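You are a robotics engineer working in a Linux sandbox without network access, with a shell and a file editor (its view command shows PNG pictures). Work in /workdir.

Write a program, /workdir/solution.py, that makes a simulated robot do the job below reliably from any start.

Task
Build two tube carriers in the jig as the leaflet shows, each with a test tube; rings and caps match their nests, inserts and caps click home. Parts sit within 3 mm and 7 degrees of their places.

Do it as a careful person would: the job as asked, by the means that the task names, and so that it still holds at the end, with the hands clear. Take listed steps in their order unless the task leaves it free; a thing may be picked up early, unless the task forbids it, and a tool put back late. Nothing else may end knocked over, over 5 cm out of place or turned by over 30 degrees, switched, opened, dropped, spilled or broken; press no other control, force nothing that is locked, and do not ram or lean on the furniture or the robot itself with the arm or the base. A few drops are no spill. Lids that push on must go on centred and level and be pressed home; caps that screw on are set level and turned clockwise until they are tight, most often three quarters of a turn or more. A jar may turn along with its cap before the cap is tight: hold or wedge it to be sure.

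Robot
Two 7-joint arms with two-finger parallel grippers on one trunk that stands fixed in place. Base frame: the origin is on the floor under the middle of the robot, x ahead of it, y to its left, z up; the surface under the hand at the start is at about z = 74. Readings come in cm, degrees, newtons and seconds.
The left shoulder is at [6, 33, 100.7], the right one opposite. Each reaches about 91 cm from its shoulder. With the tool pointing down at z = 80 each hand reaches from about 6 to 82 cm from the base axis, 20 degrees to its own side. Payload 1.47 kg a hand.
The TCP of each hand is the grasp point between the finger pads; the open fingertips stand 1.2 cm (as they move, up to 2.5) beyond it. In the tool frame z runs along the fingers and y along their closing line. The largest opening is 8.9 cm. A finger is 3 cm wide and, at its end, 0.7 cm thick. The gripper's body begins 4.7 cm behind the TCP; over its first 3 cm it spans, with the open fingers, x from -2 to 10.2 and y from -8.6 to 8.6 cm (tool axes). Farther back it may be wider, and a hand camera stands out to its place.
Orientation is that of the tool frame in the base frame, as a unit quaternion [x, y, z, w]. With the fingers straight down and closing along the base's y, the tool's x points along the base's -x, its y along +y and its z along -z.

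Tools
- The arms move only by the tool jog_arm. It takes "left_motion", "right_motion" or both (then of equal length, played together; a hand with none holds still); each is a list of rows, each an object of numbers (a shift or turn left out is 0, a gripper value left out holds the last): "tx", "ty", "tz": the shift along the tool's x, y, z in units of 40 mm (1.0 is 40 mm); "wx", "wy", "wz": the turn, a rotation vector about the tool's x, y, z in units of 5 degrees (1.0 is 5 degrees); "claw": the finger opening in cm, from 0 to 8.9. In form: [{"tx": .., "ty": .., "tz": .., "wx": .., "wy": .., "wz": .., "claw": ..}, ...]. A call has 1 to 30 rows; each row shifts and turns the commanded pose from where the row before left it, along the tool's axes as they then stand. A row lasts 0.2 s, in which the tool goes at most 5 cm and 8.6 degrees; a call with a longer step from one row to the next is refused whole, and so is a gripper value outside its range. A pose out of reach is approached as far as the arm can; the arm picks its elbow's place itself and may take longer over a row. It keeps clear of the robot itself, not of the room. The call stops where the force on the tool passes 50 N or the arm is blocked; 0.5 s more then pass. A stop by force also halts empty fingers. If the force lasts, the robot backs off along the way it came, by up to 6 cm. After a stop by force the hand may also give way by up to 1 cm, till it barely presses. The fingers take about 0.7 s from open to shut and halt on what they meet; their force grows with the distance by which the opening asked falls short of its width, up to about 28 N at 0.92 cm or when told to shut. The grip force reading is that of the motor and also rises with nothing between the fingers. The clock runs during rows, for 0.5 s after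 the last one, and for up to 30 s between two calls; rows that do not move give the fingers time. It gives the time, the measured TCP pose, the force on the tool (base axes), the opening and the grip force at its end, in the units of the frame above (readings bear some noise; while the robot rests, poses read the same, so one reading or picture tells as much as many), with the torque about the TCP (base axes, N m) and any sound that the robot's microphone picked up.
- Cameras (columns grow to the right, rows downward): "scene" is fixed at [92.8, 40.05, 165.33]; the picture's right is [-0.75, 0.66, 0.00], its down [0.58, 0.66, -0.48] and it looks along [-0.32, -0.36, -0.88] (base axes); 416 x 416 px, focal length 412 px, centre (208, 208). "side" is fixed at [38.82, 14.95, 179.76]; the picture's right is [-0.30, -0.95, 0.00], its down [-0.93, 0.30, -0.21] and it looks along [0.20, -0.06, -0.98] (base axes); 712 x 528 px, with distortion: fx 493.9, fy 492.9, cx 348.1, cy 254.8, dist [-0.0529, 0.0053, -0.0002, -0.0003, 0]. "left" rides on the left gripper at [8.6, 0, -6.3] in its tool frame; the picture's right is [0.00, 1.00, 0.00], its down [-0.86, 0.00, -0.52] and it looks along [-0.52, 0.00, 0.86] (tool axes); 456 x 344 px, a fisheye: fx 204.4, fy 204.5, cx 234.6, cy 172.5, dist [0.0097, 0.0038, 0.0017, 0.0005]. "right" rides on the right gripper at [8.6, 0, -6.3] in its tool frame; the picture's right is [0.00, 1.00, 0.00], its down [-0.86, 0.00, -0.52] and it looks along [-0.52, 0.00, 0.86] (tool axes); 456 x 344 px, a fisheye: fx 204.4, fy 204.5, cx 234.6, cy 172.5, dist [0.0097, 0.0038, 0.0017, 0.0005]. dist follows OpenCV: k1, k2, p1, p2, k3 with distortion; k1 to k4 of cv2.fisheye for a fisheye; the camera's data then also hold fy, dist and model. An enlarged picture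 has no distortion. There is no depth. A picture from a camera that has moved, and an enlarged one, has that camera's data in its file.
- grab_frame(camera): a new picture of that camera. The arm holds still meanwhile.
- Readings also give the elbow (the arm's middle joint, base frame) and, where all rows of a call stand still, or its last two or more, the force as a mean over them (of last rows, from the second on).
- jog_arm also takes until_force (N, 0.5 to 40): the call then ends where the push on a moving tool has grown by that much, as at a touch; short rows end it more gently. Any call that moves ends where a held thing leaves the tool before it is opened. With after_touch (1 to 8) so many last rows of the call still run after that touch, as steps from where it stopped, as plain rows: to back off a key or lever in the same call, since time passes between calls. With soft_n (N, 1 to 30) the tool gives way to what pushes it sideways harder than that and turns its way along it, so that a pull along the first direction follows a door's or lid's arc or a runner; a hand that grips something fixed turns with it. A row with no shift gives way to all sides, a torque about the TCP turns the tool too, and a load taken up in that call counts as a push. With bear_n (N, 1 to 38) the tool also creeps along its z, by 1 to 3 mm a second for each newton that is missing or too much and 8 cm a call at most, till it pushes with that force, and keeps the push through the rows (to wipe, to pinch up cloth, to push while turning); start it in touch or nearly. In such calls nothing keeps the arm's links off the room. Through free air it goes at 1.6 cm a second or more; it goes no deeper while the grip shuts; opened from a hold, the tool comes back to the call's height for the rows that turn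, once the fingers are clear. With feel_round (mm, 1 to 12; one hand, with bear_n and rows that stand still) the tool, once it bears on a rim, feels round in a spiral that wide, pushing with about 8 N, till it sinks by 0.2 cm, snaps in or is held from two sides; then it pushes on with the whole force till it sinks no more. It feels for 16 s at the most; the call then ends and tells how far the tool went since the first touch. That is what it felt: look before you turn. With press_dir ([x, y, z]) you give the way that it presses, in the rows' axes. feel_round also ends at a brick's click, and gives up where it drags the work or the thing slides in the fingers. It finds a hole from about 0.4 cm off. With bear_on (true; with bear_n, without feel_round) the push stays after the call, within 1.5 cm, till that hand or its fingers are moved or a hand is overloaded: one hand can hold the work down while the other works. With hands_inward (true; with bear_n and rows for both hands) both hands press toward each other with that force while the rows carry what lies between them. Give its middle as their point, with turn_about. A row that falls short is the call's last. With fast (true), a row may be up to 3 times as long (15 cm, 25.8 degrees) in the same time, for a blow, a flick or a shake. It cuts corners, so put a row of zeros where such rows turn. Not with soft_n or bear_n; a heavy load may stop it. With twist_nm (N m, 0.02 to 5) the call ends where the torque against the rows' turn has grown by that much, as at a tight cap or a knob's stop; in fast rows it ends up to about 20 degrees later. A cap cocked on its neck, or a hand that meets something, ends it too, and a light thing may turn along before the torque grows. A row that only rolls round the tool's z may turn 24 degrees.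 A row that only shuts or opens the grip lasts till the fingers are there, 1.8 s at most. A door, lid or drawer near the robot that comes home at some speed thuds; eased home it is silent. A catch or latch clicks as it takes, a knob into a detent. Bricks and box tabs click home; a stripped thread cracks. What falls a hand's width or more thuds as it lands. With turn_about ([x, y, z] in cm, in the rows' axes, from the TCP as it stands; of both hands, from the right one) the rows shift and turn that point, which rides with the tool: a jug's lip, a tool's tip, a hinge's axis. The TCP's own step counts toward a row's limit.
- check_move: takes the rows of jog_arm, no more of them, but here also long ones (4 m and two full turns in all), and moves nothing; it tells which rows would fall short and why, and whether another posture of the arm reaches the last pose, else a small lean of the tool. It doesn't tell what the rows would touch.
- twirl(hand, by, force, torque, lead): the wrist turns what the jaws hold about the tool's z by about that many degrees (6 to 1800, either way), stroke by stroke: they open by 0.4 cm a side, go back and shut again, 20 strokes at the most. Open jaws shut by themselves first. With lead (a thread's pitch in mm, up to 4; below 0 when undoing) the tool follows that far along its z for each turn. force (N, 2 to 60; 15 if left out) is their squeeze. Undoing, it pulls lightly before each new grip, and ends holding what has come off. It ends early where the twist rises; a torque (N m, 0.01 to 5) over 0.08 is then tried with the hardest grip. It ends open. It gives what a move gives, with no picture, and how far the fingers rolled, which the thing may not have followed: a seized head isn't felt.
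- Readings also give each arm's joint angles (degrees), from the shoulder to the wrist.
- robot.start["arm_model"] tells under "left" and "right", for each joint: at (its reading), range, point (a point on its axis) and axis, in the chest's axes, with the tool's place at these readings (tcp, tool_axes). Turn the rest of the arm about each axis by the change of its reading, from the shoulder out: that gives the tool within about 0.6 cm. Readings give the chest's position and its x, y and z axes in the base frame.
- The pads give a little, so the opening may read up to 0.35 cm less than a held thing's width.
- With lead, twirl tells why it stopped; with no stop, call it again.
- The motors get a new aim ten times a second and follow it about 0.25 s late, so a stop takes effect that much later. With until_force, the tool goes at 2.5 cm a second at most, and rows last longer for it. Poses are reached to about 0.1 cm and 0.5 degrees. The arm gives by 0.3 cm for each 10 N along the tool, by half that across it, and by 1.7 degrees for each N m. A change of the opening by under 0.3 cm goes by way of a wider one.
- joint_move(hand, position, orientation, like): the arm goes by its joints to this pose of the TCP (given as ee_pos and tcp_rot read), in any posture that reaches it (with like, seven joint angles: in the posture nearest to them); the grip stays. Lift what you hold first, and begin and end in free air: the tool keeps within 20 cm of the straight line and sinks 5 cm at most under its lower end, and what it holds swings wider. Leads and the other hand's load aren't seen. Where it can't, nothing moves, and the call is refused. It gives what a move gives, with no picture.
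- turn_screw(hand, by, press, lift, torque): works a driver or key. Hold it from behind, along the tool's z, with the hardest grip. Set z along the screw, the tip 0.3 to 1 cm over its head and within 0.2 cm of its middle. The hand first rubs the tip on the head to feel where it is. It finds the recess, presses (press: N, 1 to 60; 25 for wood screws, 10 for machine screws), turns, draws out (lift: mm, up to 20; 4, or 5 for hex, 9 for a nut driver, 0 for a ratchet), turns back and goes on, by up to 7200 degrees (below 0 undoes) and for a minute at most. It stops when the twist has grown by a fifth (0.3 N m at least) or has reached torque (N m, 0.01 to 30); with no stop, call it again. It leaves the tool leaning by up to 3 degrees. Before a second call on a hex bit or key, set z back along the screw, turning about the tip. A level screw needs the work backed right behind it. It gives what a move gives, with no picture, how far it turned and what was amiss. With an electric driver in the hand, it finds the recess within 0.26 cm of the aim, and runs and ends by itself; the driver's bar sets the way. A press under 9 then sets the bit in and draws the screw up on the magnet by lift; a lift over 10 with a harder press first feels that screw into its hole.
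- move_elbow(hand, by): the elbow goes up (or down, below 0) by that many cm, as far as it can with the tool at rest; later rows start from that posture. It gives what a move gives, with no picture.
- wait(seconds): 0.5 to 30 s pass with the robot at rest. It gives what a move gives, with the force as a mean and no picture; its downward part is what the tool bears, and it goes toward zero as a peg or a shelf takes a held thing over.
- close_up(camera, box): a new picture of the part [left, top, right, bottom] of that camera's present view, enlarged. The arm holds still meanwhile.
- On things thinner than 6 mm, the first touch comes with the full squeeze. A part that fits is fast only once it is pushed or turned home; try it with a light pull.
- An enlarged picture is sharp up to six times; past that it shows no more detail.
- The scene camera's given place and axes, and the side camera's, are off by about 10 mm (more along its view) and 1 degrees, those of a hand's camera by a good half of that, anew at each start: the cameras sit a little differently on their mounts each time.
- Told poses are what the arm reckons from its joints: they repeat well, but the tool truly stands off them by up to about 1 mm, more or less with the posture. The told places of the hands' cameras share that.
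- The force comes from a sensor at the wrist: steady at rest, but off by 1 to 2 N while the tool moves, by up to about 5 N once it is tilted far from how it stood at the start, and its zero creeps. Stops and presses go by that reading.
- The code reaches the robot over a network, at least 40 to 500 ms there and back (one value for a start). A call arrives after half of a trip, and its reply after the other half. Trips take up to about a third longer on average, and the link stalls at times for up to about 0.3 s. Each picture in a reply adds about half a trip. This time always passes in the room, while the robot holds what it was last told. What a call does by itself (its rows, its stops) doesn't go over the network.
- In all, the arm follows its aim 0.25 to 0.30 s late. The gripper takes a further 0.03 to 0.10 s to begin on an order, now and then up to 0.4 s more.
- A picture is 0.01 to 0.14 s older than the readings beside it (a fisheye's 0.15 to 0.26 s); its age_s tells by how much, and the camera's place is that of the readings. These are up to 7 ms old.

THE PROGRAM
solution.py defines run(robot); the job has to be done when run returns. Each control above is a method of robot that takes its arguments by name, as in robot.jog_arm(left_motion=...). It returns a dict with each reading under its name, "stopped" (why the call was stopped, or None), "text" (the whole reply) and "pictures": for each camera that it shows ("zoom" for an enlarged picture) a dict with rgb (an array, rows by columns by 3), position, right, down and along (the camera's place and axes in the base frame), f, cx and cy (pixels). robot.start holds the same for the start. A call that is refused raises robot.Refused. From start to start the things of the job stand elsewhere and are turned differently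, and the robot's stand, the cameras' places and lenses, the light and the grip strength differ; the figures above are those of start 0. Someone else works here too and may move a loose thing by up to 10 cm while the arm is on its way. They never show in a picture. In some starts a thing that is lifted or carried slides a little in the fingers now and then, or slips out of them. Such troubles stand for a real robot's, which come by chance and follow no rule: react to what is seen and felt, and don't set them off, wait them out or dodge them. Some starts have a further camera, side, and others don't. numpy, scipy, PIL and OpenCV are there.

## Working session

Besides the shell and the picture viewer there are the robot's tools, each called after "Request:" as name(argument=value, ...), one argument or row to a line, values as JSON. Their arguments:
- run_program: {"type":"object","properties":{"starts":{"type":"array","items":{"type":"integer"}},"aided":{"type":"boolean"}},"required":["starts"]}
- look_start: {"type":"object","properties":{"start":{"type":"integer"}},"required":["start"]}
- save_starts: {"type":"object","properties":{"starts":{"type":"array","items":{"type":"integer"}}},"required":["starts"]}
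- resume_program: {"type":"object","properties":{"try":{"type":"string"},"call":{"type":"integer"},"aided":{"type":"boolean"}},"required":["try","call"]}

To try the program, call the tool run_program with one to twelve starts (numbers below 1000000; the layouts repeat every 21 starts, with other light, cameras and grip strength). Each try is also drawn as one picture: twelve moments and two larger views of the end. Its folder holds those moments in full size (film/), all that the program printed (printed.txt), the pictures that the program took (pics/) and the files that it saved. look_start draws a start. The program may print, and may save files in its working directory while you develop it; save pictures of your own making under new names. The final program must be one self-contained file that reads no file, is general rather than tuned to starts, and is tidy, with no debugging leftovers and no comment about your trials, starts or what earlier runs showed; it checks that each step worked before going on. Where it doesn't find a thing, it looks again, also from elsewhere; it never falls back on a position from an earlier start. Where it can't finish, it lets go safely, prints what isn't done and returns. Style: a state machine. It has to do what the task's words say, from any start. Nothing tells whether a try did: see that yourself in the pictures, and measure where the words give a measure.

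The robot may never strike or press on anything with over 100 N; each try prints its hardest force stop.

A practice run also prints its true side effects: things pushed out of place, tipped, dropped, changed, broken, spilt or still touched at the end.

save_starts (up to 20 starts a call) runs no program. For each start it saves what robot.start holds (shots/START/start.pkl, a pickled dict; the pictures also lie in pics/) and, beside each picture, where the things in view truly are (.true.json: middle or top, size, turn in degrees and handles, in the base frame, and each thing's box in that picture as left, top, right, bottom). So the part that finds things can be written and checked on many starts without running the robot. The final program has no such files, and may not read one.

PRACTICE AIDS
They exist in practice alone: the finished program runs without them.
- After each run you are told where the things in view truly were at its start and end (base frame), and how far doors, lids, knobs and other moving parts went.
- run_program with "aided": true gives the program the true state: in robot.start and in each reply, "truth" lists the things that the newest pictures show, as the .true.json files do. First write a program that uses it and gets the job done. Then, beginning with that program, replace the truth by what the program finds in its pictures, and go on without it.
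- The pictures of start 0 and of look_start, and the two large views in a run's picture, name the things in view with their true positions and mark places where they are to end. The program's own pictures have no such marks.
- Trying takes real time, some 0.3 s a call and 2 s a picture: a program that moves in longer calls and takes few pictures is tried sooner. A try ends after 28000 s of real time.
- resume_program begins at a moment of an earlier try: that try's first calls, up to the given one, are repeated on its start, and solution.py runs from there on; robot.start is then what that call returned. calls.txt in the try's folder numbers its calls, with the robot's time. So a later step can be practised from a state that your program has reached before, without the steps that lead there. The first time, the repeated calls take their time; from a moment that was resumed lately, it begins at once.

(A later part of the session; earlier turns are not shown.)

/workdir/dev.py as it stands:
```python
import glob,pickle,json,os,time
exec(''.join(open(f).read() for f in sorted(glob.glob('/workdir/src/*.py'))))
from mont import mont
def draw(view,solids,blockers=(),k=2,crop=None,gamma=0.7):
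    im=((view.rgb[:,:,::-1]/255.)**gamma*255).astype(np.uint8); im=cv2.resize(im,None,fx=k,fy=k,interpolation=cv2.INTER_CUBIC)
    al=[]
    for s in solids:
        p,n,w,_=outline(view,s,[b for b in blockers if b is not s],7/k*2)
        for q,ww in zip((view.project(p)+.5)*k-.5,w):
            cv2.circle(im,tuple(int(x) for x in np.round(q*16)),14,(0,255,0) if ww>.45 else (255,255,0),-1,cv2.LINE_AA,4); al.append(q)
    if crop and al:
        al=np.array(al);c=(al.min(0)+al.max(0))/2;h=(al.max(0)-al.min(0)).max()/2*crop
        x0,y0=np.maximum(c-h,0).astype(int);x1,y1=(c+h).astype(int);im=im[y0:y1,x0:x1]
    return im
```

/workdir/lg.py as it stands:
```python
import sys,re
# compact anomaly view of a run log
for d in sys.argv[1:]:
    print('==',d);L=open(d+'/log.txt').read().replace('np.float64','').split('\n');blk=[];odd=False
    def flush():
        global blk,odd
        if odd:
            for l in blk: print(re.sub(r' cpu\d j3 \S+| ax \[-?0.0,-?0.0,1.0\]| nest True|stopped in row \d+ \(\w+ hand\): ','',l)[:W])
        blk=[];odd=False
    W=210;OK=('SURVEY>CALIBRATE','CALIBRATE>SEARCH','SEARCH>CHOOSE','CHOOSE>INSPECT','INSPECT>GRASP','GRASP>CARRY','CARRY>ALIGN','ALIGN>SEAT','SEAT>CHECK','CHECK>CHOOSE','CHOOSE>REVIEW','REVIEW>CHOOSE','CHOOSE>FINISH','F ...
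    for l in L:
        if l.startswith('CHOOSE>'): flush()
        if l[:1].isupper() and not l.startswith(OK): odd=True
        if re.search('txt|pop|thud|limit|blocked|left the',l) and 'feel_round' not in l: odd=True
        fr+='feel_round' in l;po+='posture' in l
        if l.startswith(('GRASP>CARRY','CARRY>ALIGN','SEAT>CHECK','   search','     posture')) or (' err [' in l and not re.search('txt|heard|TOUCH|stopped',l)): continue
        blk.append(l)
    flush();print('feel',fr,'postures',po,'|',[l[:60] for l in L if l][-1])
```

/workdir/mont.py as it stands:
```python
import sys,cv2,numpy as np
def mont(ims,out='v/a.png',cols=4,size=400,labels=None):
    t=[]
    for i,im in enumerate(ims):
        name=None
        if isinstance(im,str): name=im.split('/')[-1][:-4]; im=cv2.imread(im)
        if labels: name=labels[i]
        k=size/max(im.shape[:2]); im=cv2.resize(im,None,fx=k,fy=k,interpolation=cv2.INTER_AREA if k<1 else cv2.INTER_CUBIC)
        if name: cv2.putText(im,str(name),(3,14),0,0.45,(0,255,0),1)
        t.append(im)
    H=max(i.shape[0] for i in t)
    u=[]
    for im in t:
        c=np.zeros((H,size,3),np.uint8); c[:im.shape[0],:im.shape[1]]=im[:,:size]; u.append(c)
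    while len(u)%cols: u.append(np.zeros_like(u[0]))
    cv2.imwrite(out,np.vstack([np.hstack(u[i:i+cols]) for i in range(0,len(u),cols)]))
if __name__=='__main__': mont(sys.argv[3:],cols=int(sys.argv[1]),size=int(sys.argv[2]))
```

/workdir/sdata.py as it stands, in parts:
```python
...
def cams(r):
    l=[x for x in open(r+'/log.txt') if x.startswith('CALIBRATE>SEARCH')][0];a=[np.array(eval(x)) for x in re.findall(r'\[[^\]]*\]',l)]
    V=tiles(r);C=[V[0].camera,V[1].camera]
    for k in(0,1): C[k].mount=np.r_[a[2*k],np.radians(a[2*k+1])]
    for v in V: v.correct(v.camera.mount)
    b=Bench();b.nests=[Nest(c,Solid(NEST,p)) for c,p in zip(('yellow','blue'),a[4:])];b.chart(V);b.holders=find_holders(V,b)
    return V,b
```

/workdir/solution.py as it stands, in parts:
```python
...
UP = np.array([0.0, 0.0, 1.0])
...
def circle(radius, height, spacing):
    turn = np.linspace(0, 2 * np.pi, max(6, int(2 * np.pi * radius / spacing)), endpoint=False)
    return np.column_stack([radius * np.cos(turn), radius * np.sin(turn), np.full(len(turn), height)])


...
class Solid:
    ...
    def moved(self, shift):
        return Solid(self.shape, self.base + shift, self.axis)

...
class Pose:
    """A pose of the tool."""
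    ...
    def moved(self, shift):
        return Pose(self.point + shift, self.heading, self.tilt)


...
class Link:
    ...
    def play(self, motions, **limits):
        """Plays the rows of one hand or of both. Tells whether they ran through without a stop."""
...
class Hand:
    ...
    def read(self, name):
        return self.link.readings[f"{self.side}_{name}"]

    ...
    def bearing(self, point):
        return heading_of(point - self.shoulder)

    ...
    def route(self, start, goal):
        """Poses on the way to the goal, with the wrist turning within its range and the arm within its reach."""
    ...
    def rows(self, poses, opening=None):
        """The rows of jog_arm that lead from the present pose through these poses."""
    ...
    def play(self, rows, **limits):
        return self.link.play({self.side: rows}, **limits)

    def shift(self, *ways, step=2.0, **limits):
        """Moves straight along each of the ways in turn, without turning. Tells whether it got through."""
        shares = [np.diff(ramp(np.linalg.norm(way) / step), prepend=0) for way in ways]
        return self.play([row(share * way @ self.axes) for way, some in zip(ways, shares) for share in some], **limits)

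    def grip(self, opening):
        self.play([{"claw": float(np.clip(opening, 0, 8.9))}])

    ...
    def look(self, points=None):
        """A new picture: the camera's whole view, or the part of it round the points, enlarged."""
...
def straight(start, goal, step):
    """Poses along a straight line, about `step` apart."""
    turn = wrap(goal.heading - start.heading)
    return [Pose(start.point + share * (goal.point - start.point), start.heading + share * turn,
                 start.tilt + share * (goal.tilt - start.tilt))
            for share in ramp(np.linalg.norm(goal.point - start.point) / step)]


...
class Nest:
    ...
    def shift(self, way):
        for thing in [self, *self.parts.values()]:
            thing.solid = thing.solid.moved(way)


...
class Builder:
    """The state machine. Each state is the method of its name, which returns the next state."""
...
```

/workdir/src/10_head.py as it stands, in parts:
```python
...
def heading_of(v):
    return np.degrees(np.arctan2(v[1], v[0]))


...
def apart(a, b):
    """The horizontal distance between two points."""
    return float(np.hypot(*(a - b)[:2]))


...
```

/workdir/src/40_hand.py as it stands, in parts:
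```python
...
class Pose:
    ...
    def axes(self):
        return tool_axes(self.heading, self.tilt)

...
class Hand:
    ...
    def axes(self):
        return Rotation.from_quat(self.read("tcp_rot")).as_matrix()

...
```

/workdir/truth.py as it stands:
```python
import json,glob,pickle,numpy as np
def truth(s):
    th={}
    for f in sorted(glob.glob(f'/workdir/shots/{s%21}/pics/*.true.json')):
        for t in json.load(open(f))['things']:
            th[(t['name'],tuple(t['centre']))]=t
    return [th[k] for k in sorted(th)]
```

View /workdir/v/a.png

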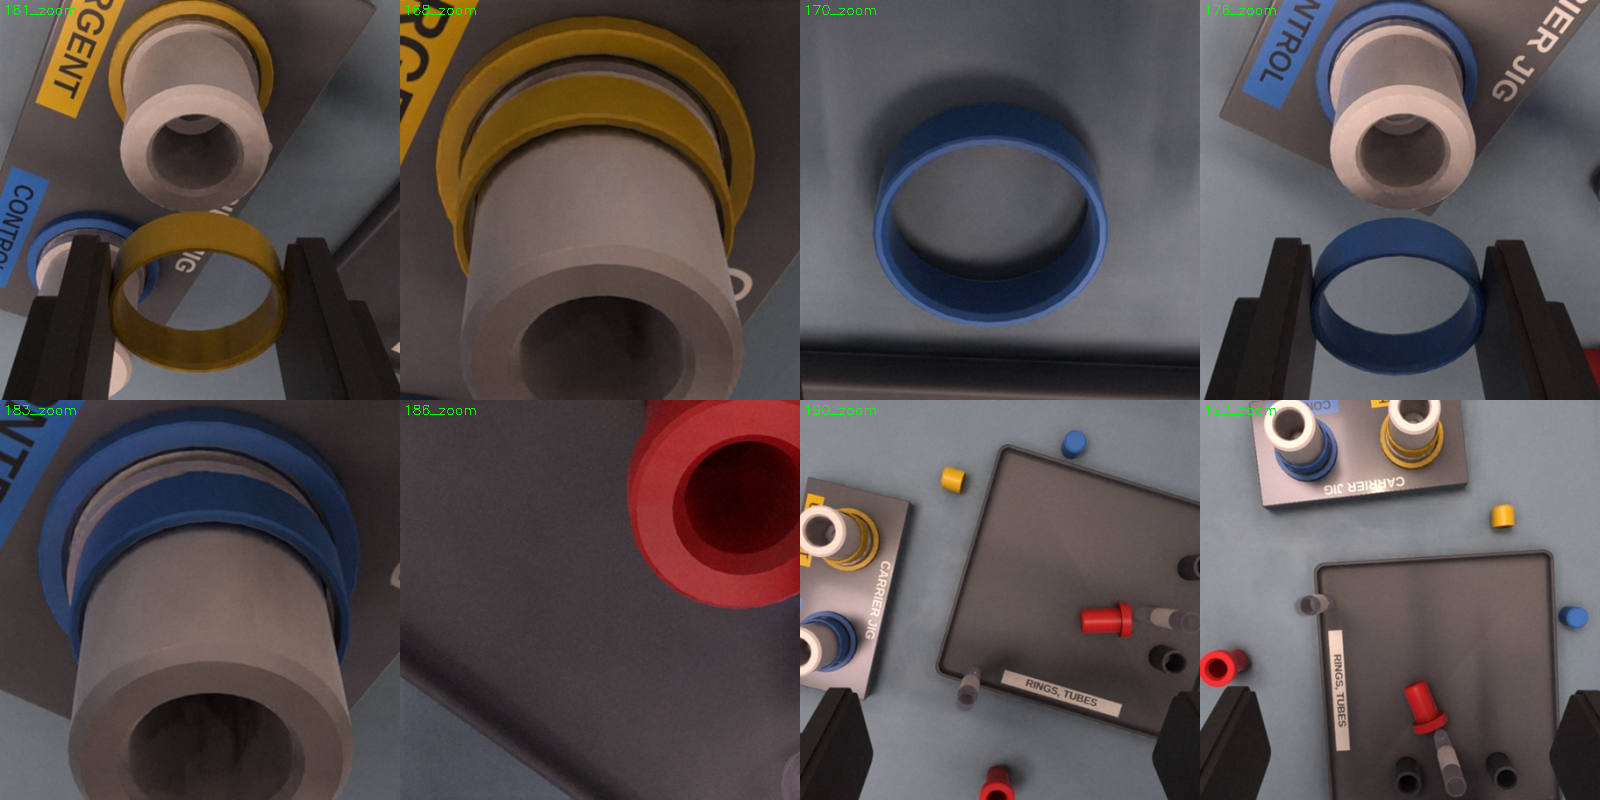

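```bash
cd /workdir && cat > t5.py <<'E'
from sdata import *
for r in sorted(glob.glob('runs/016_*')):
    V,b=cams(r);T=[t for t in truth(int(r.split('start')[1])) if 'tray' in t['name']]
    o=[]
    for t in b.trays:
        u=min(T,key=lambda x:apart(np.array(x['centre']),t.origin))
        o.append((np.round(t.origin[:2]-u['centre'][:2],2).tolist(),round(float((heading_of(t.axes[:,0])-u['turn']+90)%180-90),1)))
    print(r[-7:],o)
print(T[0])
E
python3 t5.py 2>&1 | cut -c1-400
```

```text
Traceback (most recent call last):
  File "/workdir/t5.py", line 7, in <module>
    o.append((np.round(t.origin[:2]-u['centre'][:2],2).tolist(),round(float((heading_of(t.axes[:,0])-u['turn']+90)%180-90),1)))
                                                                                                     ~^^^^^^^^
KeyError: 'turn'
```

```bash
cd /workdir && python3 -c "
from truth import *
T=truth(16)
print([t for t in T if 'tray' in t['name']][0]);print([t for t in T if 'cap' in t['name']][0])" | cut -c1-500; sed -i "s/u\['turn'\]/[u[k] for k in u if 'turn' in k or 'yaw' in k][0]/; \$d" t5.py; python3 t5.py 2>&1 | cut -c1-400
```

```text
{'name': 'carrier parts tray', 'centre': [57.5, 19.5, 74.5], 'size': [21.0, 19.0, 1.0], 'yaw': -90.0, 'tilt': 0, 'foot_top_z': [74.0, 75.0], 'box': [402, 268, 523, 373]}
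{'name': 'test tube cap', 'centre': [50.4, -20.5, 75.2], 'size': [1.8, 1.8, 1.6], 'yaw': -126.0, 'tilt': 0, 'foot_top_z': [74.4, 75.9], 'box': [237, 272, 247, 283]}
start10 [([0.1, -0.1], 0.0), ([2.1, -45.1], 0.0)]
start12 [([0.1, -0.1], 0.0), ([0.1, -44.9], 0.0)]
start14 [([0.3, -45.1], 0.0), ([0.1, 0.1], 0.0)]
start16 [([0.1, -0.1], 0.0), ([0.1, -45.1], 0.0)]
start17 [([0.1, 0.1], 0.0), ([0.1, 44.9], 0.0)]
start18 [([0.1, 0.1], 0.0), ([1.3, -44.3], 4.5)]
start19 [([0.1, -0.1], 0.0), ([0.3, -45.1], 0.0)]
start32 [([0.3, 0.1], 0.0), ([0.1, 44.9], 0.0)]
start48 [([0.3, -0.1], 0.0), ([-0.1, 44.9], 0.0)]
start50 [([0.1, -45.1], 0.0), ([0.3, -0.1], 0.0)]
start57 [([0.1, -45.1], 0.0), ([0.1, -0.1], 0.0)]
_start7 [([0.3, -44.9], 0.0), ([0.3, -0.1], 0.0)]
```

```bash
cd /workdir && cat > exp_drag.py <<'E'

def run(robot):
    b = Builder(robot)
    T = [t for t in robot.start['truth'] if 'jig' in t['name']][0]['centre']
    jobs = {54.7: [((49.6,27.3,75.19),(2,-2,0)), ((50.4,-20.5,75.95),(2.5,0,0)), ((45.2,33.5,75.7),(-2,2,0)), ((48.4,-39.9,75.1),(0,-3,0)), ((66.6,-2.2,74.79),(3,0,0))],
            52.3: [((63.2,-12.2,75.7),(0,3,0)), ((68.4,-20.5,75.55),(3,0,0)), ((46.5,27.3,74.79),(-3,0,0)), ((59.1,26.1,76.1),(0,-3,0))]}[round(T[0],1)]
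    for p, d in jobs:
        p = np.array(p); hand = b.hand = b.hands[int(p[1] < 0)]
        pose = Pose(p + (2.5+1.0)*UP, hand.bearing(p)+180, 0)
        hand.play(hand.rows(hand.route(hand.pose, pose.moved(18*UP)), 0)); hand.grip(0)
        hand.play(hand.rows(straight(hand.pose, pose, 2.5))+[{}])
        hand.shift(-1.6*UP, step=0.2, until_force=3)
        print(p, 'touch', np.round(hand.point-p-2.5*UP,2), hand.read('contact_force'))
        hand.shift(np.array(d,float), step=0.4, bear_n=5)
        print('  end', np.round(hand.point-p-2.5*UP,2), hand.read('contact_force'), b.link.readings['stopped'])
        hand.shift(5*UP)
        hand.look(circle(5,0,1)+p)
        hand.shift(15*UP)
E
cat src/*.py exp_drag.py > solution.py
```

```text
(no output)
```

Request:
run_program(
  starts=[16,15],
  aided=true,
)

```text
start 16: the program ran to its end; ended at 76 s after 40 calls; force stops 0; side effects: none; picture: runs/017_start16/film.png
truly, at the start (base frame, cm): carrier jig middle [54.7, -3.4, 75.0], turned 57.0 degrees; carrier foot middle [59.8, 46.5, 74.9], turned 110.0 degrees; ballast ring middle [66.6, -2.2, 74.4], turned 121.0 degrees; carrier body middle [37.7, 22.5, 75.8], turned 73.0 degrees; marker ring middle [42.4, -18.8, 74.5], turned -163.0 degrees; empty test tube middle [42.0, 4.7, 77.8], turned -149.0 degrees; carrier foot middle [45.2, 33.5, 74.9], turned 82.0 degrees; ballast ring middle [49.6, 27.3, 74.8], turned 80.0 degrees; carrier body middle [75.9, 39.0, 75.8], turned 59.0 degrees; marker ring middle [48.4, -39.9, 74.5], turned 177.0 degrees; empty test tube middle [43.9, -32.4, 77.8], turned 117.0 degrees; carrier insert middle [54.7, -40.8, 75.8], turned -143.0 degrees; test tube cap middle [62.8, -30.5, 75.2],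 turned -60.0 degrees; carrier insert middle [75.5, -30.1, 75.8], turned -46.0 degrees; test tube cap middle [50.4, -20.5, 75.2], turned -126.0 degrees; carrier parts tray middle [57.5, 19.5, 74.5], turned -90.0 degrees
truly, at the end (base frame, cm): carrier jig middle [54.7, -3.4, 75.0], turned 57.0 degrees; carrier foot middle [59.8, 46.5, 74.9], turned 110.0 degrees; ballast ring middle [68.3, -2.3, 74.4], turned 122.0 degrees; carrier body middle [37.7, 22.5, 75.8], turned 73.0 degrees; marker ring middle [42.4, -18.8, 74.5], turned -163.0 degrees; empty test tube middle [42.0, 4.7, 77.8], turned -149.0 degrees; carrier foot middle [43.3, 35.4, 74.9], turned 82.0 degrees; ballast ring middle [49.6, 27.3, 74.8], turned 80.0 degrees; carrier body middle [75.9, 39.0, 75.8], turned 59.0 degrees; marker ring middle [48.3, -43.0, 74.5], turned 176.0 degrees; empty test tube middle [43.9, -32.4, 77.8], turned 117.0 degrees; carrier insert middle [54.7, -40.8, 75.8], turned -143.0 degrees; test tube cap middle [62.8, -30.5, 75.2], turned -60.0 degrees; carrier insert middle [75.5, -30.1, 75.8], turned -46.0 degrees; test tube cap middle [50.4, -20.5, 75.2], turned -124.0 degrees; carrier leaflet middle [82.8, 3.9, 87.3], turned -87.0 degrees
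[49.6  27.3  75.19] touch [ 0.06 -0.04 -0.08] [-0.2, -0.1, 0.2]
  end [ 2.04 -2.07 -0.23] [0.0, 0.1, 0.1] None
[ 50.4  -20.5   75.95] touch [ 0.07 -0.06 -0.06] [0.0, 0.1, 0.2]
  end [ 2.65 -0.13  0.13] [0.3, -0.7, 4.1] None
[45.2 33.5 75.7] touch [0.01 0.02 0.01] [-0.5, 0.1, 1.1]
  end [-1.91  1.91  0.01] [1.0, -0.9, 5.0] None
[ 48.4 -39.9  75.1] touch [-0.03 -0.14 -0.57] [0.2, -0.4, 0.2]
  end [ 0.05 -3.02 -1.15] [0.1, 2.9, 5.3] None
[66.6  -2.2  74.79] touch [0.09 0.06 0.  ] [-0.2, 0.0, 0.6]
  end [ 3.04  0.11 -0.05] [-2.0, 0.2, 5.0] None

start 15: the program ran to its end; ended at 63 s after 32 calls; force stops 0; side effects: none; picture: runs/017_start15/film.png
truly, at the start (base frame, cm): carrier jig middle [52.3, -6.1, 75.0], turned -177.0 degrees; carrier foot middle [54.7, 33.6, 74.9], turned 52.0 degrees; ballast ring middle [34.2, 7.3, 74.4], turned 22.0 degrees; carrier body middle [50.6, 12.7, 76.2], turned -113.0 degrees; marker ring middle [41.7, -40.1, 74.5], turned -151.0 degrees; empty test tube middle [48.9, -18.1, 78.2], turned 41.0 degrees; carrier foot middle [59.1, 26.1, 75.3], turned 104.0 degrees; ballast ring middle [46.5, 27.3, 74.4], turned 161.0 degrees; carrier body middle [55.5, 19.2, 76.2], turned -26.0 degrees; marker ring middle [57.4, -39.4, 74.5], turned -66.0 degrees; empty test tube middle [57.4, -29.6, 78.2], turned 76.0 degrees; carrier insert middle [41.0, -22.5, 75.8], turned -178.0 degrees; test tube cap middle [63.2, -12.2, 74.8], turned 0.0 degrees; carrier insert middle [54.7, -18.7, 76.2], turned 145.0 degrees; test tube cap middle [68.4, -20.5, 74.8], turned 62.0 degrees; carrier parts tray middle [57.5, 19.5, 74.5], turned -90.0 degrees
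truly, at the end (base frame, cm): carrier jig middle [52.3, -6.1, 75.0], turned -177.0 degrees; carrier foot middle [54.7, 33.6, 74.9], turned 52.0 degrees; ballast ring middle [34.2, 7.3, 74.4], turned 22.0 degrees; carrier body middle [50.6, 12.7, 76.2], turned -113.0 degrees; marker ring middle [41.7, -40.1, 74.5], turned -151.0 degrees; empty test tube middle [48.9, -18.1, 78.2], turned 41.0 degrees; carrier foot middle [59.1, 26.1, 75.3], turned 104.0 degrees; ballast ring middle [44.2, 27.3, 74.4], turned 160.0 degrees; carrier body middle [55.5, 19.2, 76.2], turned -26.0 degrees; marker ring middle [57.4, -39.4, 74.5], turned -66.0 degrees; empty test tube middle [57.4, -29.6, 78.2], turned 76.0 degrees; carrier insert middle [41.0, -22.5, 75.8], turned -178.0 degrees; test tube cap middle [63.3, -11.0, 74.8], turned 69.0 degrees; carrier insert middle [54.7, -18.7, 76.2], turned 145.0 degrees; test tube cap middle [71.2, -20.4, 74.8], turned 62.0 degrees; carrier parts tray middle [57.5, 19.5, 74.5], turned -90.0 degrees
[ 63.2 -12.2  75.7] touch [ 0.13 -0.1  -0.1 ] [0.1, 0.1, 0.7]
  end [ 0.07  2.89 -0.45] [0.1, -0.1, -0.4] None
[ 68.4  -20.5   75.55] touch [-0.08  0.08 -0.06] [-0.2, 0.0, 0.6]
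  end [ 2.95  0.1  -0.06] [-1.7, -0.3, 5.3] None
[46.5  27.3  74.79] touch [0.04 0.05 0.13] [0.2, 0.1, 0.5]
  end [-2.83  0.06 -0.08] [1.8, -0.1, 3.6] None
[59.1 26.1 76.1] touch [0.03 0.   0.03] [-0.1, 0.0, 0.2]
  end [ 0.04 -2.99 -1.05] [0.5, 0.0, -0.2] None
```

```bash
cd /workdir && ls runs/016_start10/o0* | wc -l; python3 mont.py 4 380 runs/016_start10/o002* runs/016_start10/o003* runs/016_start10/o004* runs/016_start10/o006* runs/016_start10/o007* runs/016_start10/o008* $(ls runs/016_start10/o0* | tail -2); grep -n "50 N" runs/016_start10/log.txt | head -2 | cut -c1-250; grep -B4 -m1 "50 N" runs/016_start10/log.txt | cut -c1-200
```

```text
82
436:     {} rel [-0.01,0.05,1.79] F [-0.1,1.2,1.0] w 1.19 stopped in row 5 (left hand): the force on the tool passed its limit at 50 N (the readings are from after the stop); the commanded pose is now the mea 
CARRY>ALIGN t1948 cpu0 j3 1  
ALIGN>CARRY t1948 cpu2 j3 1 o068 q0.58 v0.8 d[0.06,0.04,-0.0] a4.1 
CARRY>ALIGN t1952 cpu0 j3 -1  
ALIGN>SEAT t1952 cpu3 j3 -1 o069 q0.56 v0.7 d[0.01,0.01,-0.02] a0.4 | q0.44 v1.0 d[-0.09,0.11,-0.0] a0.0 
     {} rel [-0.01,0.05,1.79] F [-0.1,1.2,1.0] w 1.19 stopped in row 5 (left hand): the force on the tool passed its limit at 50 N (the readings are from after the stop); the commanded pose is now the
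```

View /workdir/v/a.png

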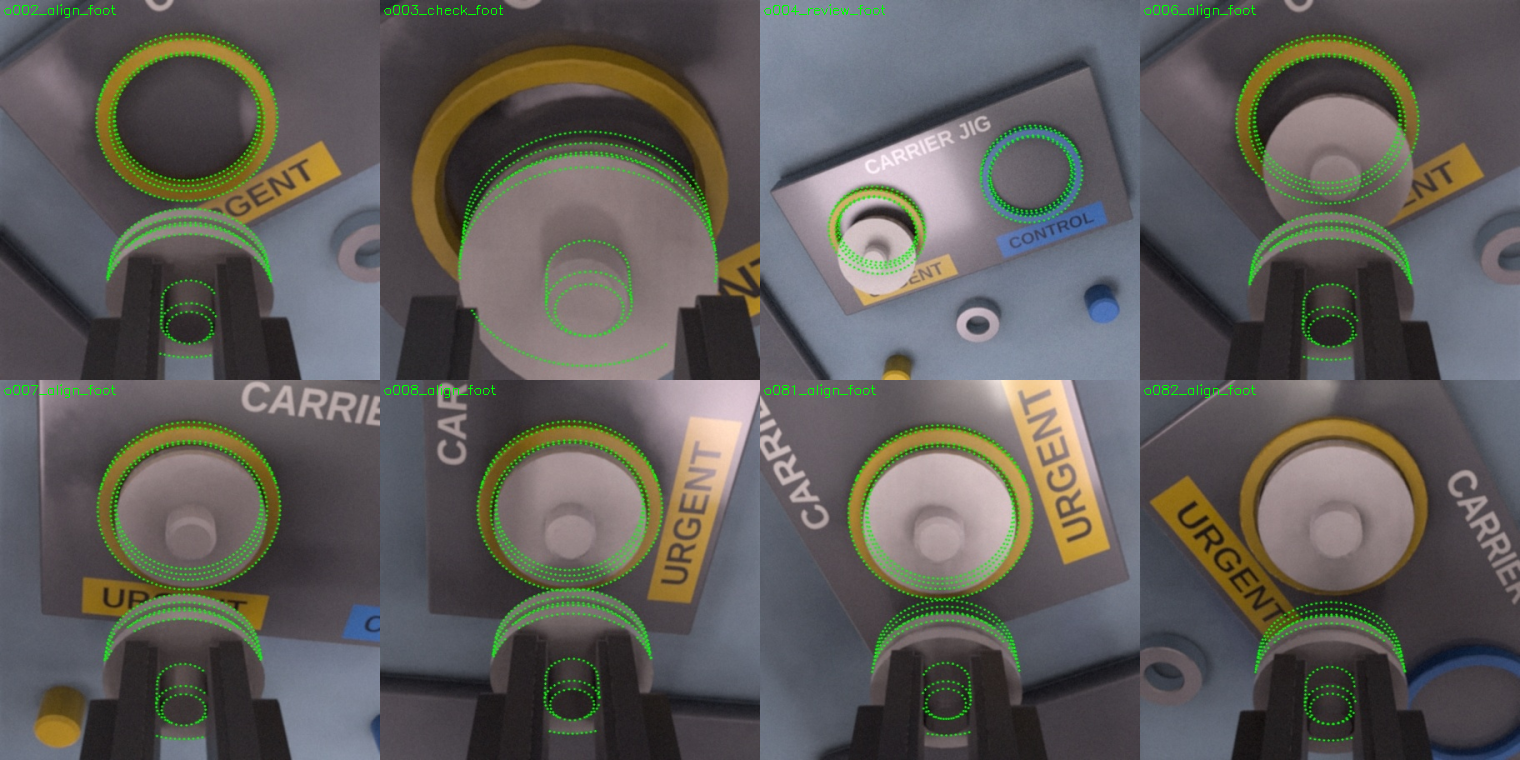

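```bash
cd /workdir && cat > sl.py <<'E'
import sys,re
for d in sys.argv[1:]:
    for l in open(d+'/log.txt'):
        m=re.match(r'ALIGN>(\w+) (t\d+).* (o\d+) q(\S+) v\S+ d(\S+) a(\S+)',l)
        if m and (max(map(abs,eval(m[5])))>.25 or float(m[6])>2.5 or float(m[4])<.62): print(d[-7:],*m.groups())
E
python3 sl.py runs/015_* $(ls -d runs/016_* | grep -v start10); python3 lg.py runs/016_start{7,32,12,17,18,19,50} | cut -c1-200 | grep -v "^$" | head -60
```

```text
_start2 SEAT t319 o020 0.59 [0.12,0.02,0.05] 0.8
start12 CARRY t526 o045 0.92 [0.1,-0.07,0.05] 6.3
start12 SEAT t558 o047 0.94 [0.13,0.11,0.03] 2.8
start17 SEAT t522 o041 0.80 [0.15,0.07,0.19] 3.3
_start7 SEAT t153 o005 0.59 [0.02,0.15,0.01] 0.7
_start7 SEAT t229 o014 0.49 [-0.13,0.19,0.06] 1.6
_start7 CARRY t284 o020 0.43 [0.41,0.11,-0.32] 1.2
_start7 SEAT t347 o025 0.47 [0.27,0.11,0.04] 0.9
== runs/016_start7
CHOOSE>INSPECT t267 yellow marker ring yellow right cost 0.7 at [42.1,-19.0,74.0] tw 0 tilt 0 op 1.5 put tw 0 tilt 0 
INSPECT>GRASP t276 o019 q0.74 v1.0 d[0.16,0.15,0.04] a0.0 
ALIGN>CARRY t284 o020 q0.43 v0.9 d[0.41,0.11,-0.32] a1.2 
CARRY>SET_DOWN t294  
     {'until_force': 3} err [1.93,9.15,-0.03] F [0.4,0.0,0.5] w 3.75 TOUCH11 
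SET_DOWN>CHOOSE t299  
CHOOSE>INSPECT t398 red insert blue right cost 3.3 at [77.7,-39.0,74.0] tw -100 tilt 24 op 1.5 put tw 0 tilt 24 
     {} err [-2.61,3.5,14.85] F [-0.1,0.5,-0.3] w 3.61  {'txt': ['right hand out of reach, approached as far as the arm can: row 21 (row 21: the arm is stretched; short by 1.1 cm and 4.0 degrees)']}
INSPECT>CHOOSE t404  
feel 2 postures 1 | FINISH>DONE t539 cpu0 j3 0  
== runs/016_start32
feel 1 postures 0 | FINISH>DONE t530 cpu0 j3 18  
== runs/016_start12
CHOOSE>INSPECT t483 blue cap blue right cost 5.4 at [64.3,-32.8,74.4] tw -20 tilt 0 op 0.8 put tw -0 tilt 0 
INSPECT>GRASP t488 o043 q0.89 v1.0 d[0.04,0.29,0.01] a0.0 
ALIGN>SEAT t498 o044 q0.92 v0.8 d[-0.0,0.11,0.01] a0.7 | q0.68 v0.8 d[0.12,0.03,0.0] a0.5 
     {'until_force': 7} rel [-0.04,0.15,0.97] F [0.3,0.2,1.3] w 1.64 TOUCH7 
     {'bear_n': 10, 'feel_round': 3} rel [-0.01,-0.05,0.91] F [0.8,0.3,8.4] w 1.64  {'the right tool went since the first touch': [-0.13, 0.08, 0.0], 'txt': ['the right tool went since the first touch
     {'until_force': 7} rel [-0.19,-0.09,0.89] F [0.5,0.3,1.4] w 1.69 TOUCH6 
SEAT>CARRY t523  
ALIGN>CARRY t526 o045 q0.92 v0.8 d[0.1,-0.07,0.05] a6.3 
ALIGN>SEAT t529 o046 q0.89 v0.8 d[-0.05,0.02,-0.0] a0.2 | q0.72 v0.7 d[-0.1,0.0,0.01] a3.1 
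     {'until_force': 7} rel [0.14,0.11,0.92] F [0.3,0.4,1.4] w 1.69 TOUCH8 
     {'bear_n': 10, 'feel_round': 3} rel [0.03,0.03,0.89] F [0.7,1.0,8.8] w 1.69  {'the right tool went since the first touch': [0.17, 0.05, 0.03], 'txt': ['the right tool went since the first touch: 
     {'until_force': 7} rel [-0.14,-0.16,0.91] F [0.4,1.0,1.3] w 1.69 TOUCH6 
SEAT>CARRY t554  
ALIGN>SEAT t558 o047 q0.94 v0.8 d[0.13,0.11,0.03] a2.8 | q0.76 v0.8 d[0.05,0.16,0.01] a2.1 
     {'until_force': 7} rel [-0.13,0.01,-0.06] F [0.6,0.3,6.7] w 1.69  {'heard': 'snap'}
     {} rel [-0.11,-0.0,-0.03] F [0.5,0.0,-0.2] w 2.68  
CHECK>CHOOSE t567 o048 q0.81 v1.0 d[0.2,0.13,-0.09] a0.4 
feel 5 postures 0 | FINISH>DONE t580 cpu0 j3 9  
== runs/016_start17
feel 1 postures 0 | FINISH>DONE t543 cpu0 j3 -3  
== runs/016_start18
feel 1 postures 1 | FINISH>DONE t521 cpu0 j3 21  
== runs/016_start19
CHOOSE>INSPECT t234 white body yellow left cost 0.0 at [52.6,22.3,74.4] tw 0 tilt 0 op 1.5 put tw -0 tilt -0 
INSPECT>LOOK_ROUND t243 o013 q0.07 v1.0 d[0.26,0.43,-0.0] a0.0 
LOOK_ROUND>SEARCH t253  
SEARCH>CHOOSE t253 missing {} holders 2 
CHOOSE>INSPECT t404 red insert blue right cost 0.1 at [59.6,-37.1,74.0] tw 30 tilt 0 op 1.5 put tw -0 tilt 0 
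INSPECT>GRASP t412 o029 q0.69 v1.0 d[0.2,0.01,0.06] a0.0 
ALIGN>SEAT t423 o030 q0.89 v0.9 d[0.02,-0.06,0.14] a0.5 | q0.59 v0.8 d[0.01,0.08,0.02] a0.0 
     {'until_force': 7} rel [0.02,0.07,0.19] F [-0.3,0.0,1.2] w 2.61 TOUCH19 
     {'until_force': 11} rel [-0.12,0.09,0.17] F [0.2,-0.1,0.4] w 2.61 TOUCH6 
     {'until_force': 15} rel [-0.01,0.06,0.17] F [-0.5,0.4,1.1] w 2.61 TOUCH7 
SEAT>CARRY t439  
CARRY>SET_DOWN t443  
     {'until_force': 3} err [-15.36,31.25,-0.03] F [-0.2,0.6,0.8] w 2.61 TOUCH10 
SET_DOWN>CHOOSE t449  
CHOOSE>INSPECT t449 red insert blue left cost 0.0 at [44.0,-5.9,74.0] tw 0 tilt 0 op 1.5 put tw -0 tilt 0 
INSPECT>GRASP t458 o031 q0.69 v1.0 d[-0.04,0.02,0.03] a0.0 
     {} rel [6.61,4.74,4.72] F [-1.9,-0.9,-0.5] w 0.0 the held thing left the tool; the commanded pose is now the measured one 
CARRY>LOOK_ROUND t470  
LOOK_ROUND>SEARCH t476  
SEARCH>CHOOSE t476 missing {} holders 2 
feel 1 postures 0 | FINISH>DONE t626 cpu0 j3 -8  
== runs/016_start50
feel 1 postures 0 | FINISH>DONE t540 cpu0 j3 14  
```

```bash
cd /workdir && python3 mont.py 4 380 runs/016_start7/o005* runs/016_start7/o014* runs/016_start7/o020* runs/016_start7/o025*; grep CALIBRATE\>S runs/016_start7/log.txt; grep "ALIGN>" runs/016_start7/log.txt | cut -c1-130 | sed -E 's/ cpu\S+ j3 \S+//' | head -12
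```

```text
CALIBRATE>SEARCH t73 cpu25 j3 47 [-0.32,-0.15,-0.74][0.23,0.15,-0.4] [0.3,-0.03,0.6][-0.28,-0.6,0.14][57.76,-9.03,75.7] [57.72,-17.04,75.7] 
ALIGN>SEAT t125 o002 q0.85 v0.7 d[-0.01,0.01,0.01] a0.3 | q0.80 v1.0 d[0.11,0.11,-0.01] a0.1 
ALIGN>SEAT t153 o005 q0.59 v0.7 d[0.02,0.15,0.01] a0.7 | q0.76 v1.0 d[0.05,0.18,0.01] a0.0 
ALIGN>SEAT t187 o008 q0.69 v0.9 d[-0.03,0.19,0.01] a0.5 | q0.68 v0.9 d[0.1,0.16,0.03] a0.0 
ALIGN>SEAT t208 o011 q0.91 v0.8 d[0.05,0.19,0.01] a0.4 | q0.76 v0.9 d[0.01,0.15,0.03] a0.1 
ALIGN>SEAT t229 o014 q0.49 v0.9 d[-0.13,0.19,0.06] a1.6 | q0.69 v0.9 d[0.02,0.1,0.0] a0.0 
ALIGN>SEAT t258 o017 q0.88 v1.0 d[-0.05,0.03,0.06] a0.3 | q0.62 v0.9 d[0.04,0.02,0.0] a0.0 
ALIGN>CARRY t284 o020 q0.43 v0.9 d[0.41,0.11,-0.32] a1.2 
ALIGN>SEAT t317 o022 q0.80 v1.0 d[0.02,-0.01,-0.03] a0.6 | q0.68 v0.9 d[0.09,0.05,0.02] a0.1 
ALIGN>SEAT t347 o025 q0.47 v0.9 d[0.27,0.11,0.04] a0.9 | q0.68 v1.0 d[-0.05,0.13,0.01] a0.1 
ALIGN>SEAT t388 o028 q0.90 v0.9 d[0.06,0.1,0.03] a1.1 | q0.57 v0.8 d[0.1,0.17,0.02] a0.1 
ALIGN>SEAT t421 o031 q0.90 v0.9 d[-0.04,0.14,0.11] a0.7 | q0.74 v1.0 d[0.02,0.06,0.01] a0.1 
ALIGN>SEAT t452 o034 q0.77 v0.8 d[0.01,0.07,0.02] a0.6 | q0.76 v0.8 d[0.07,0.1,0.01] a0.0 
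```

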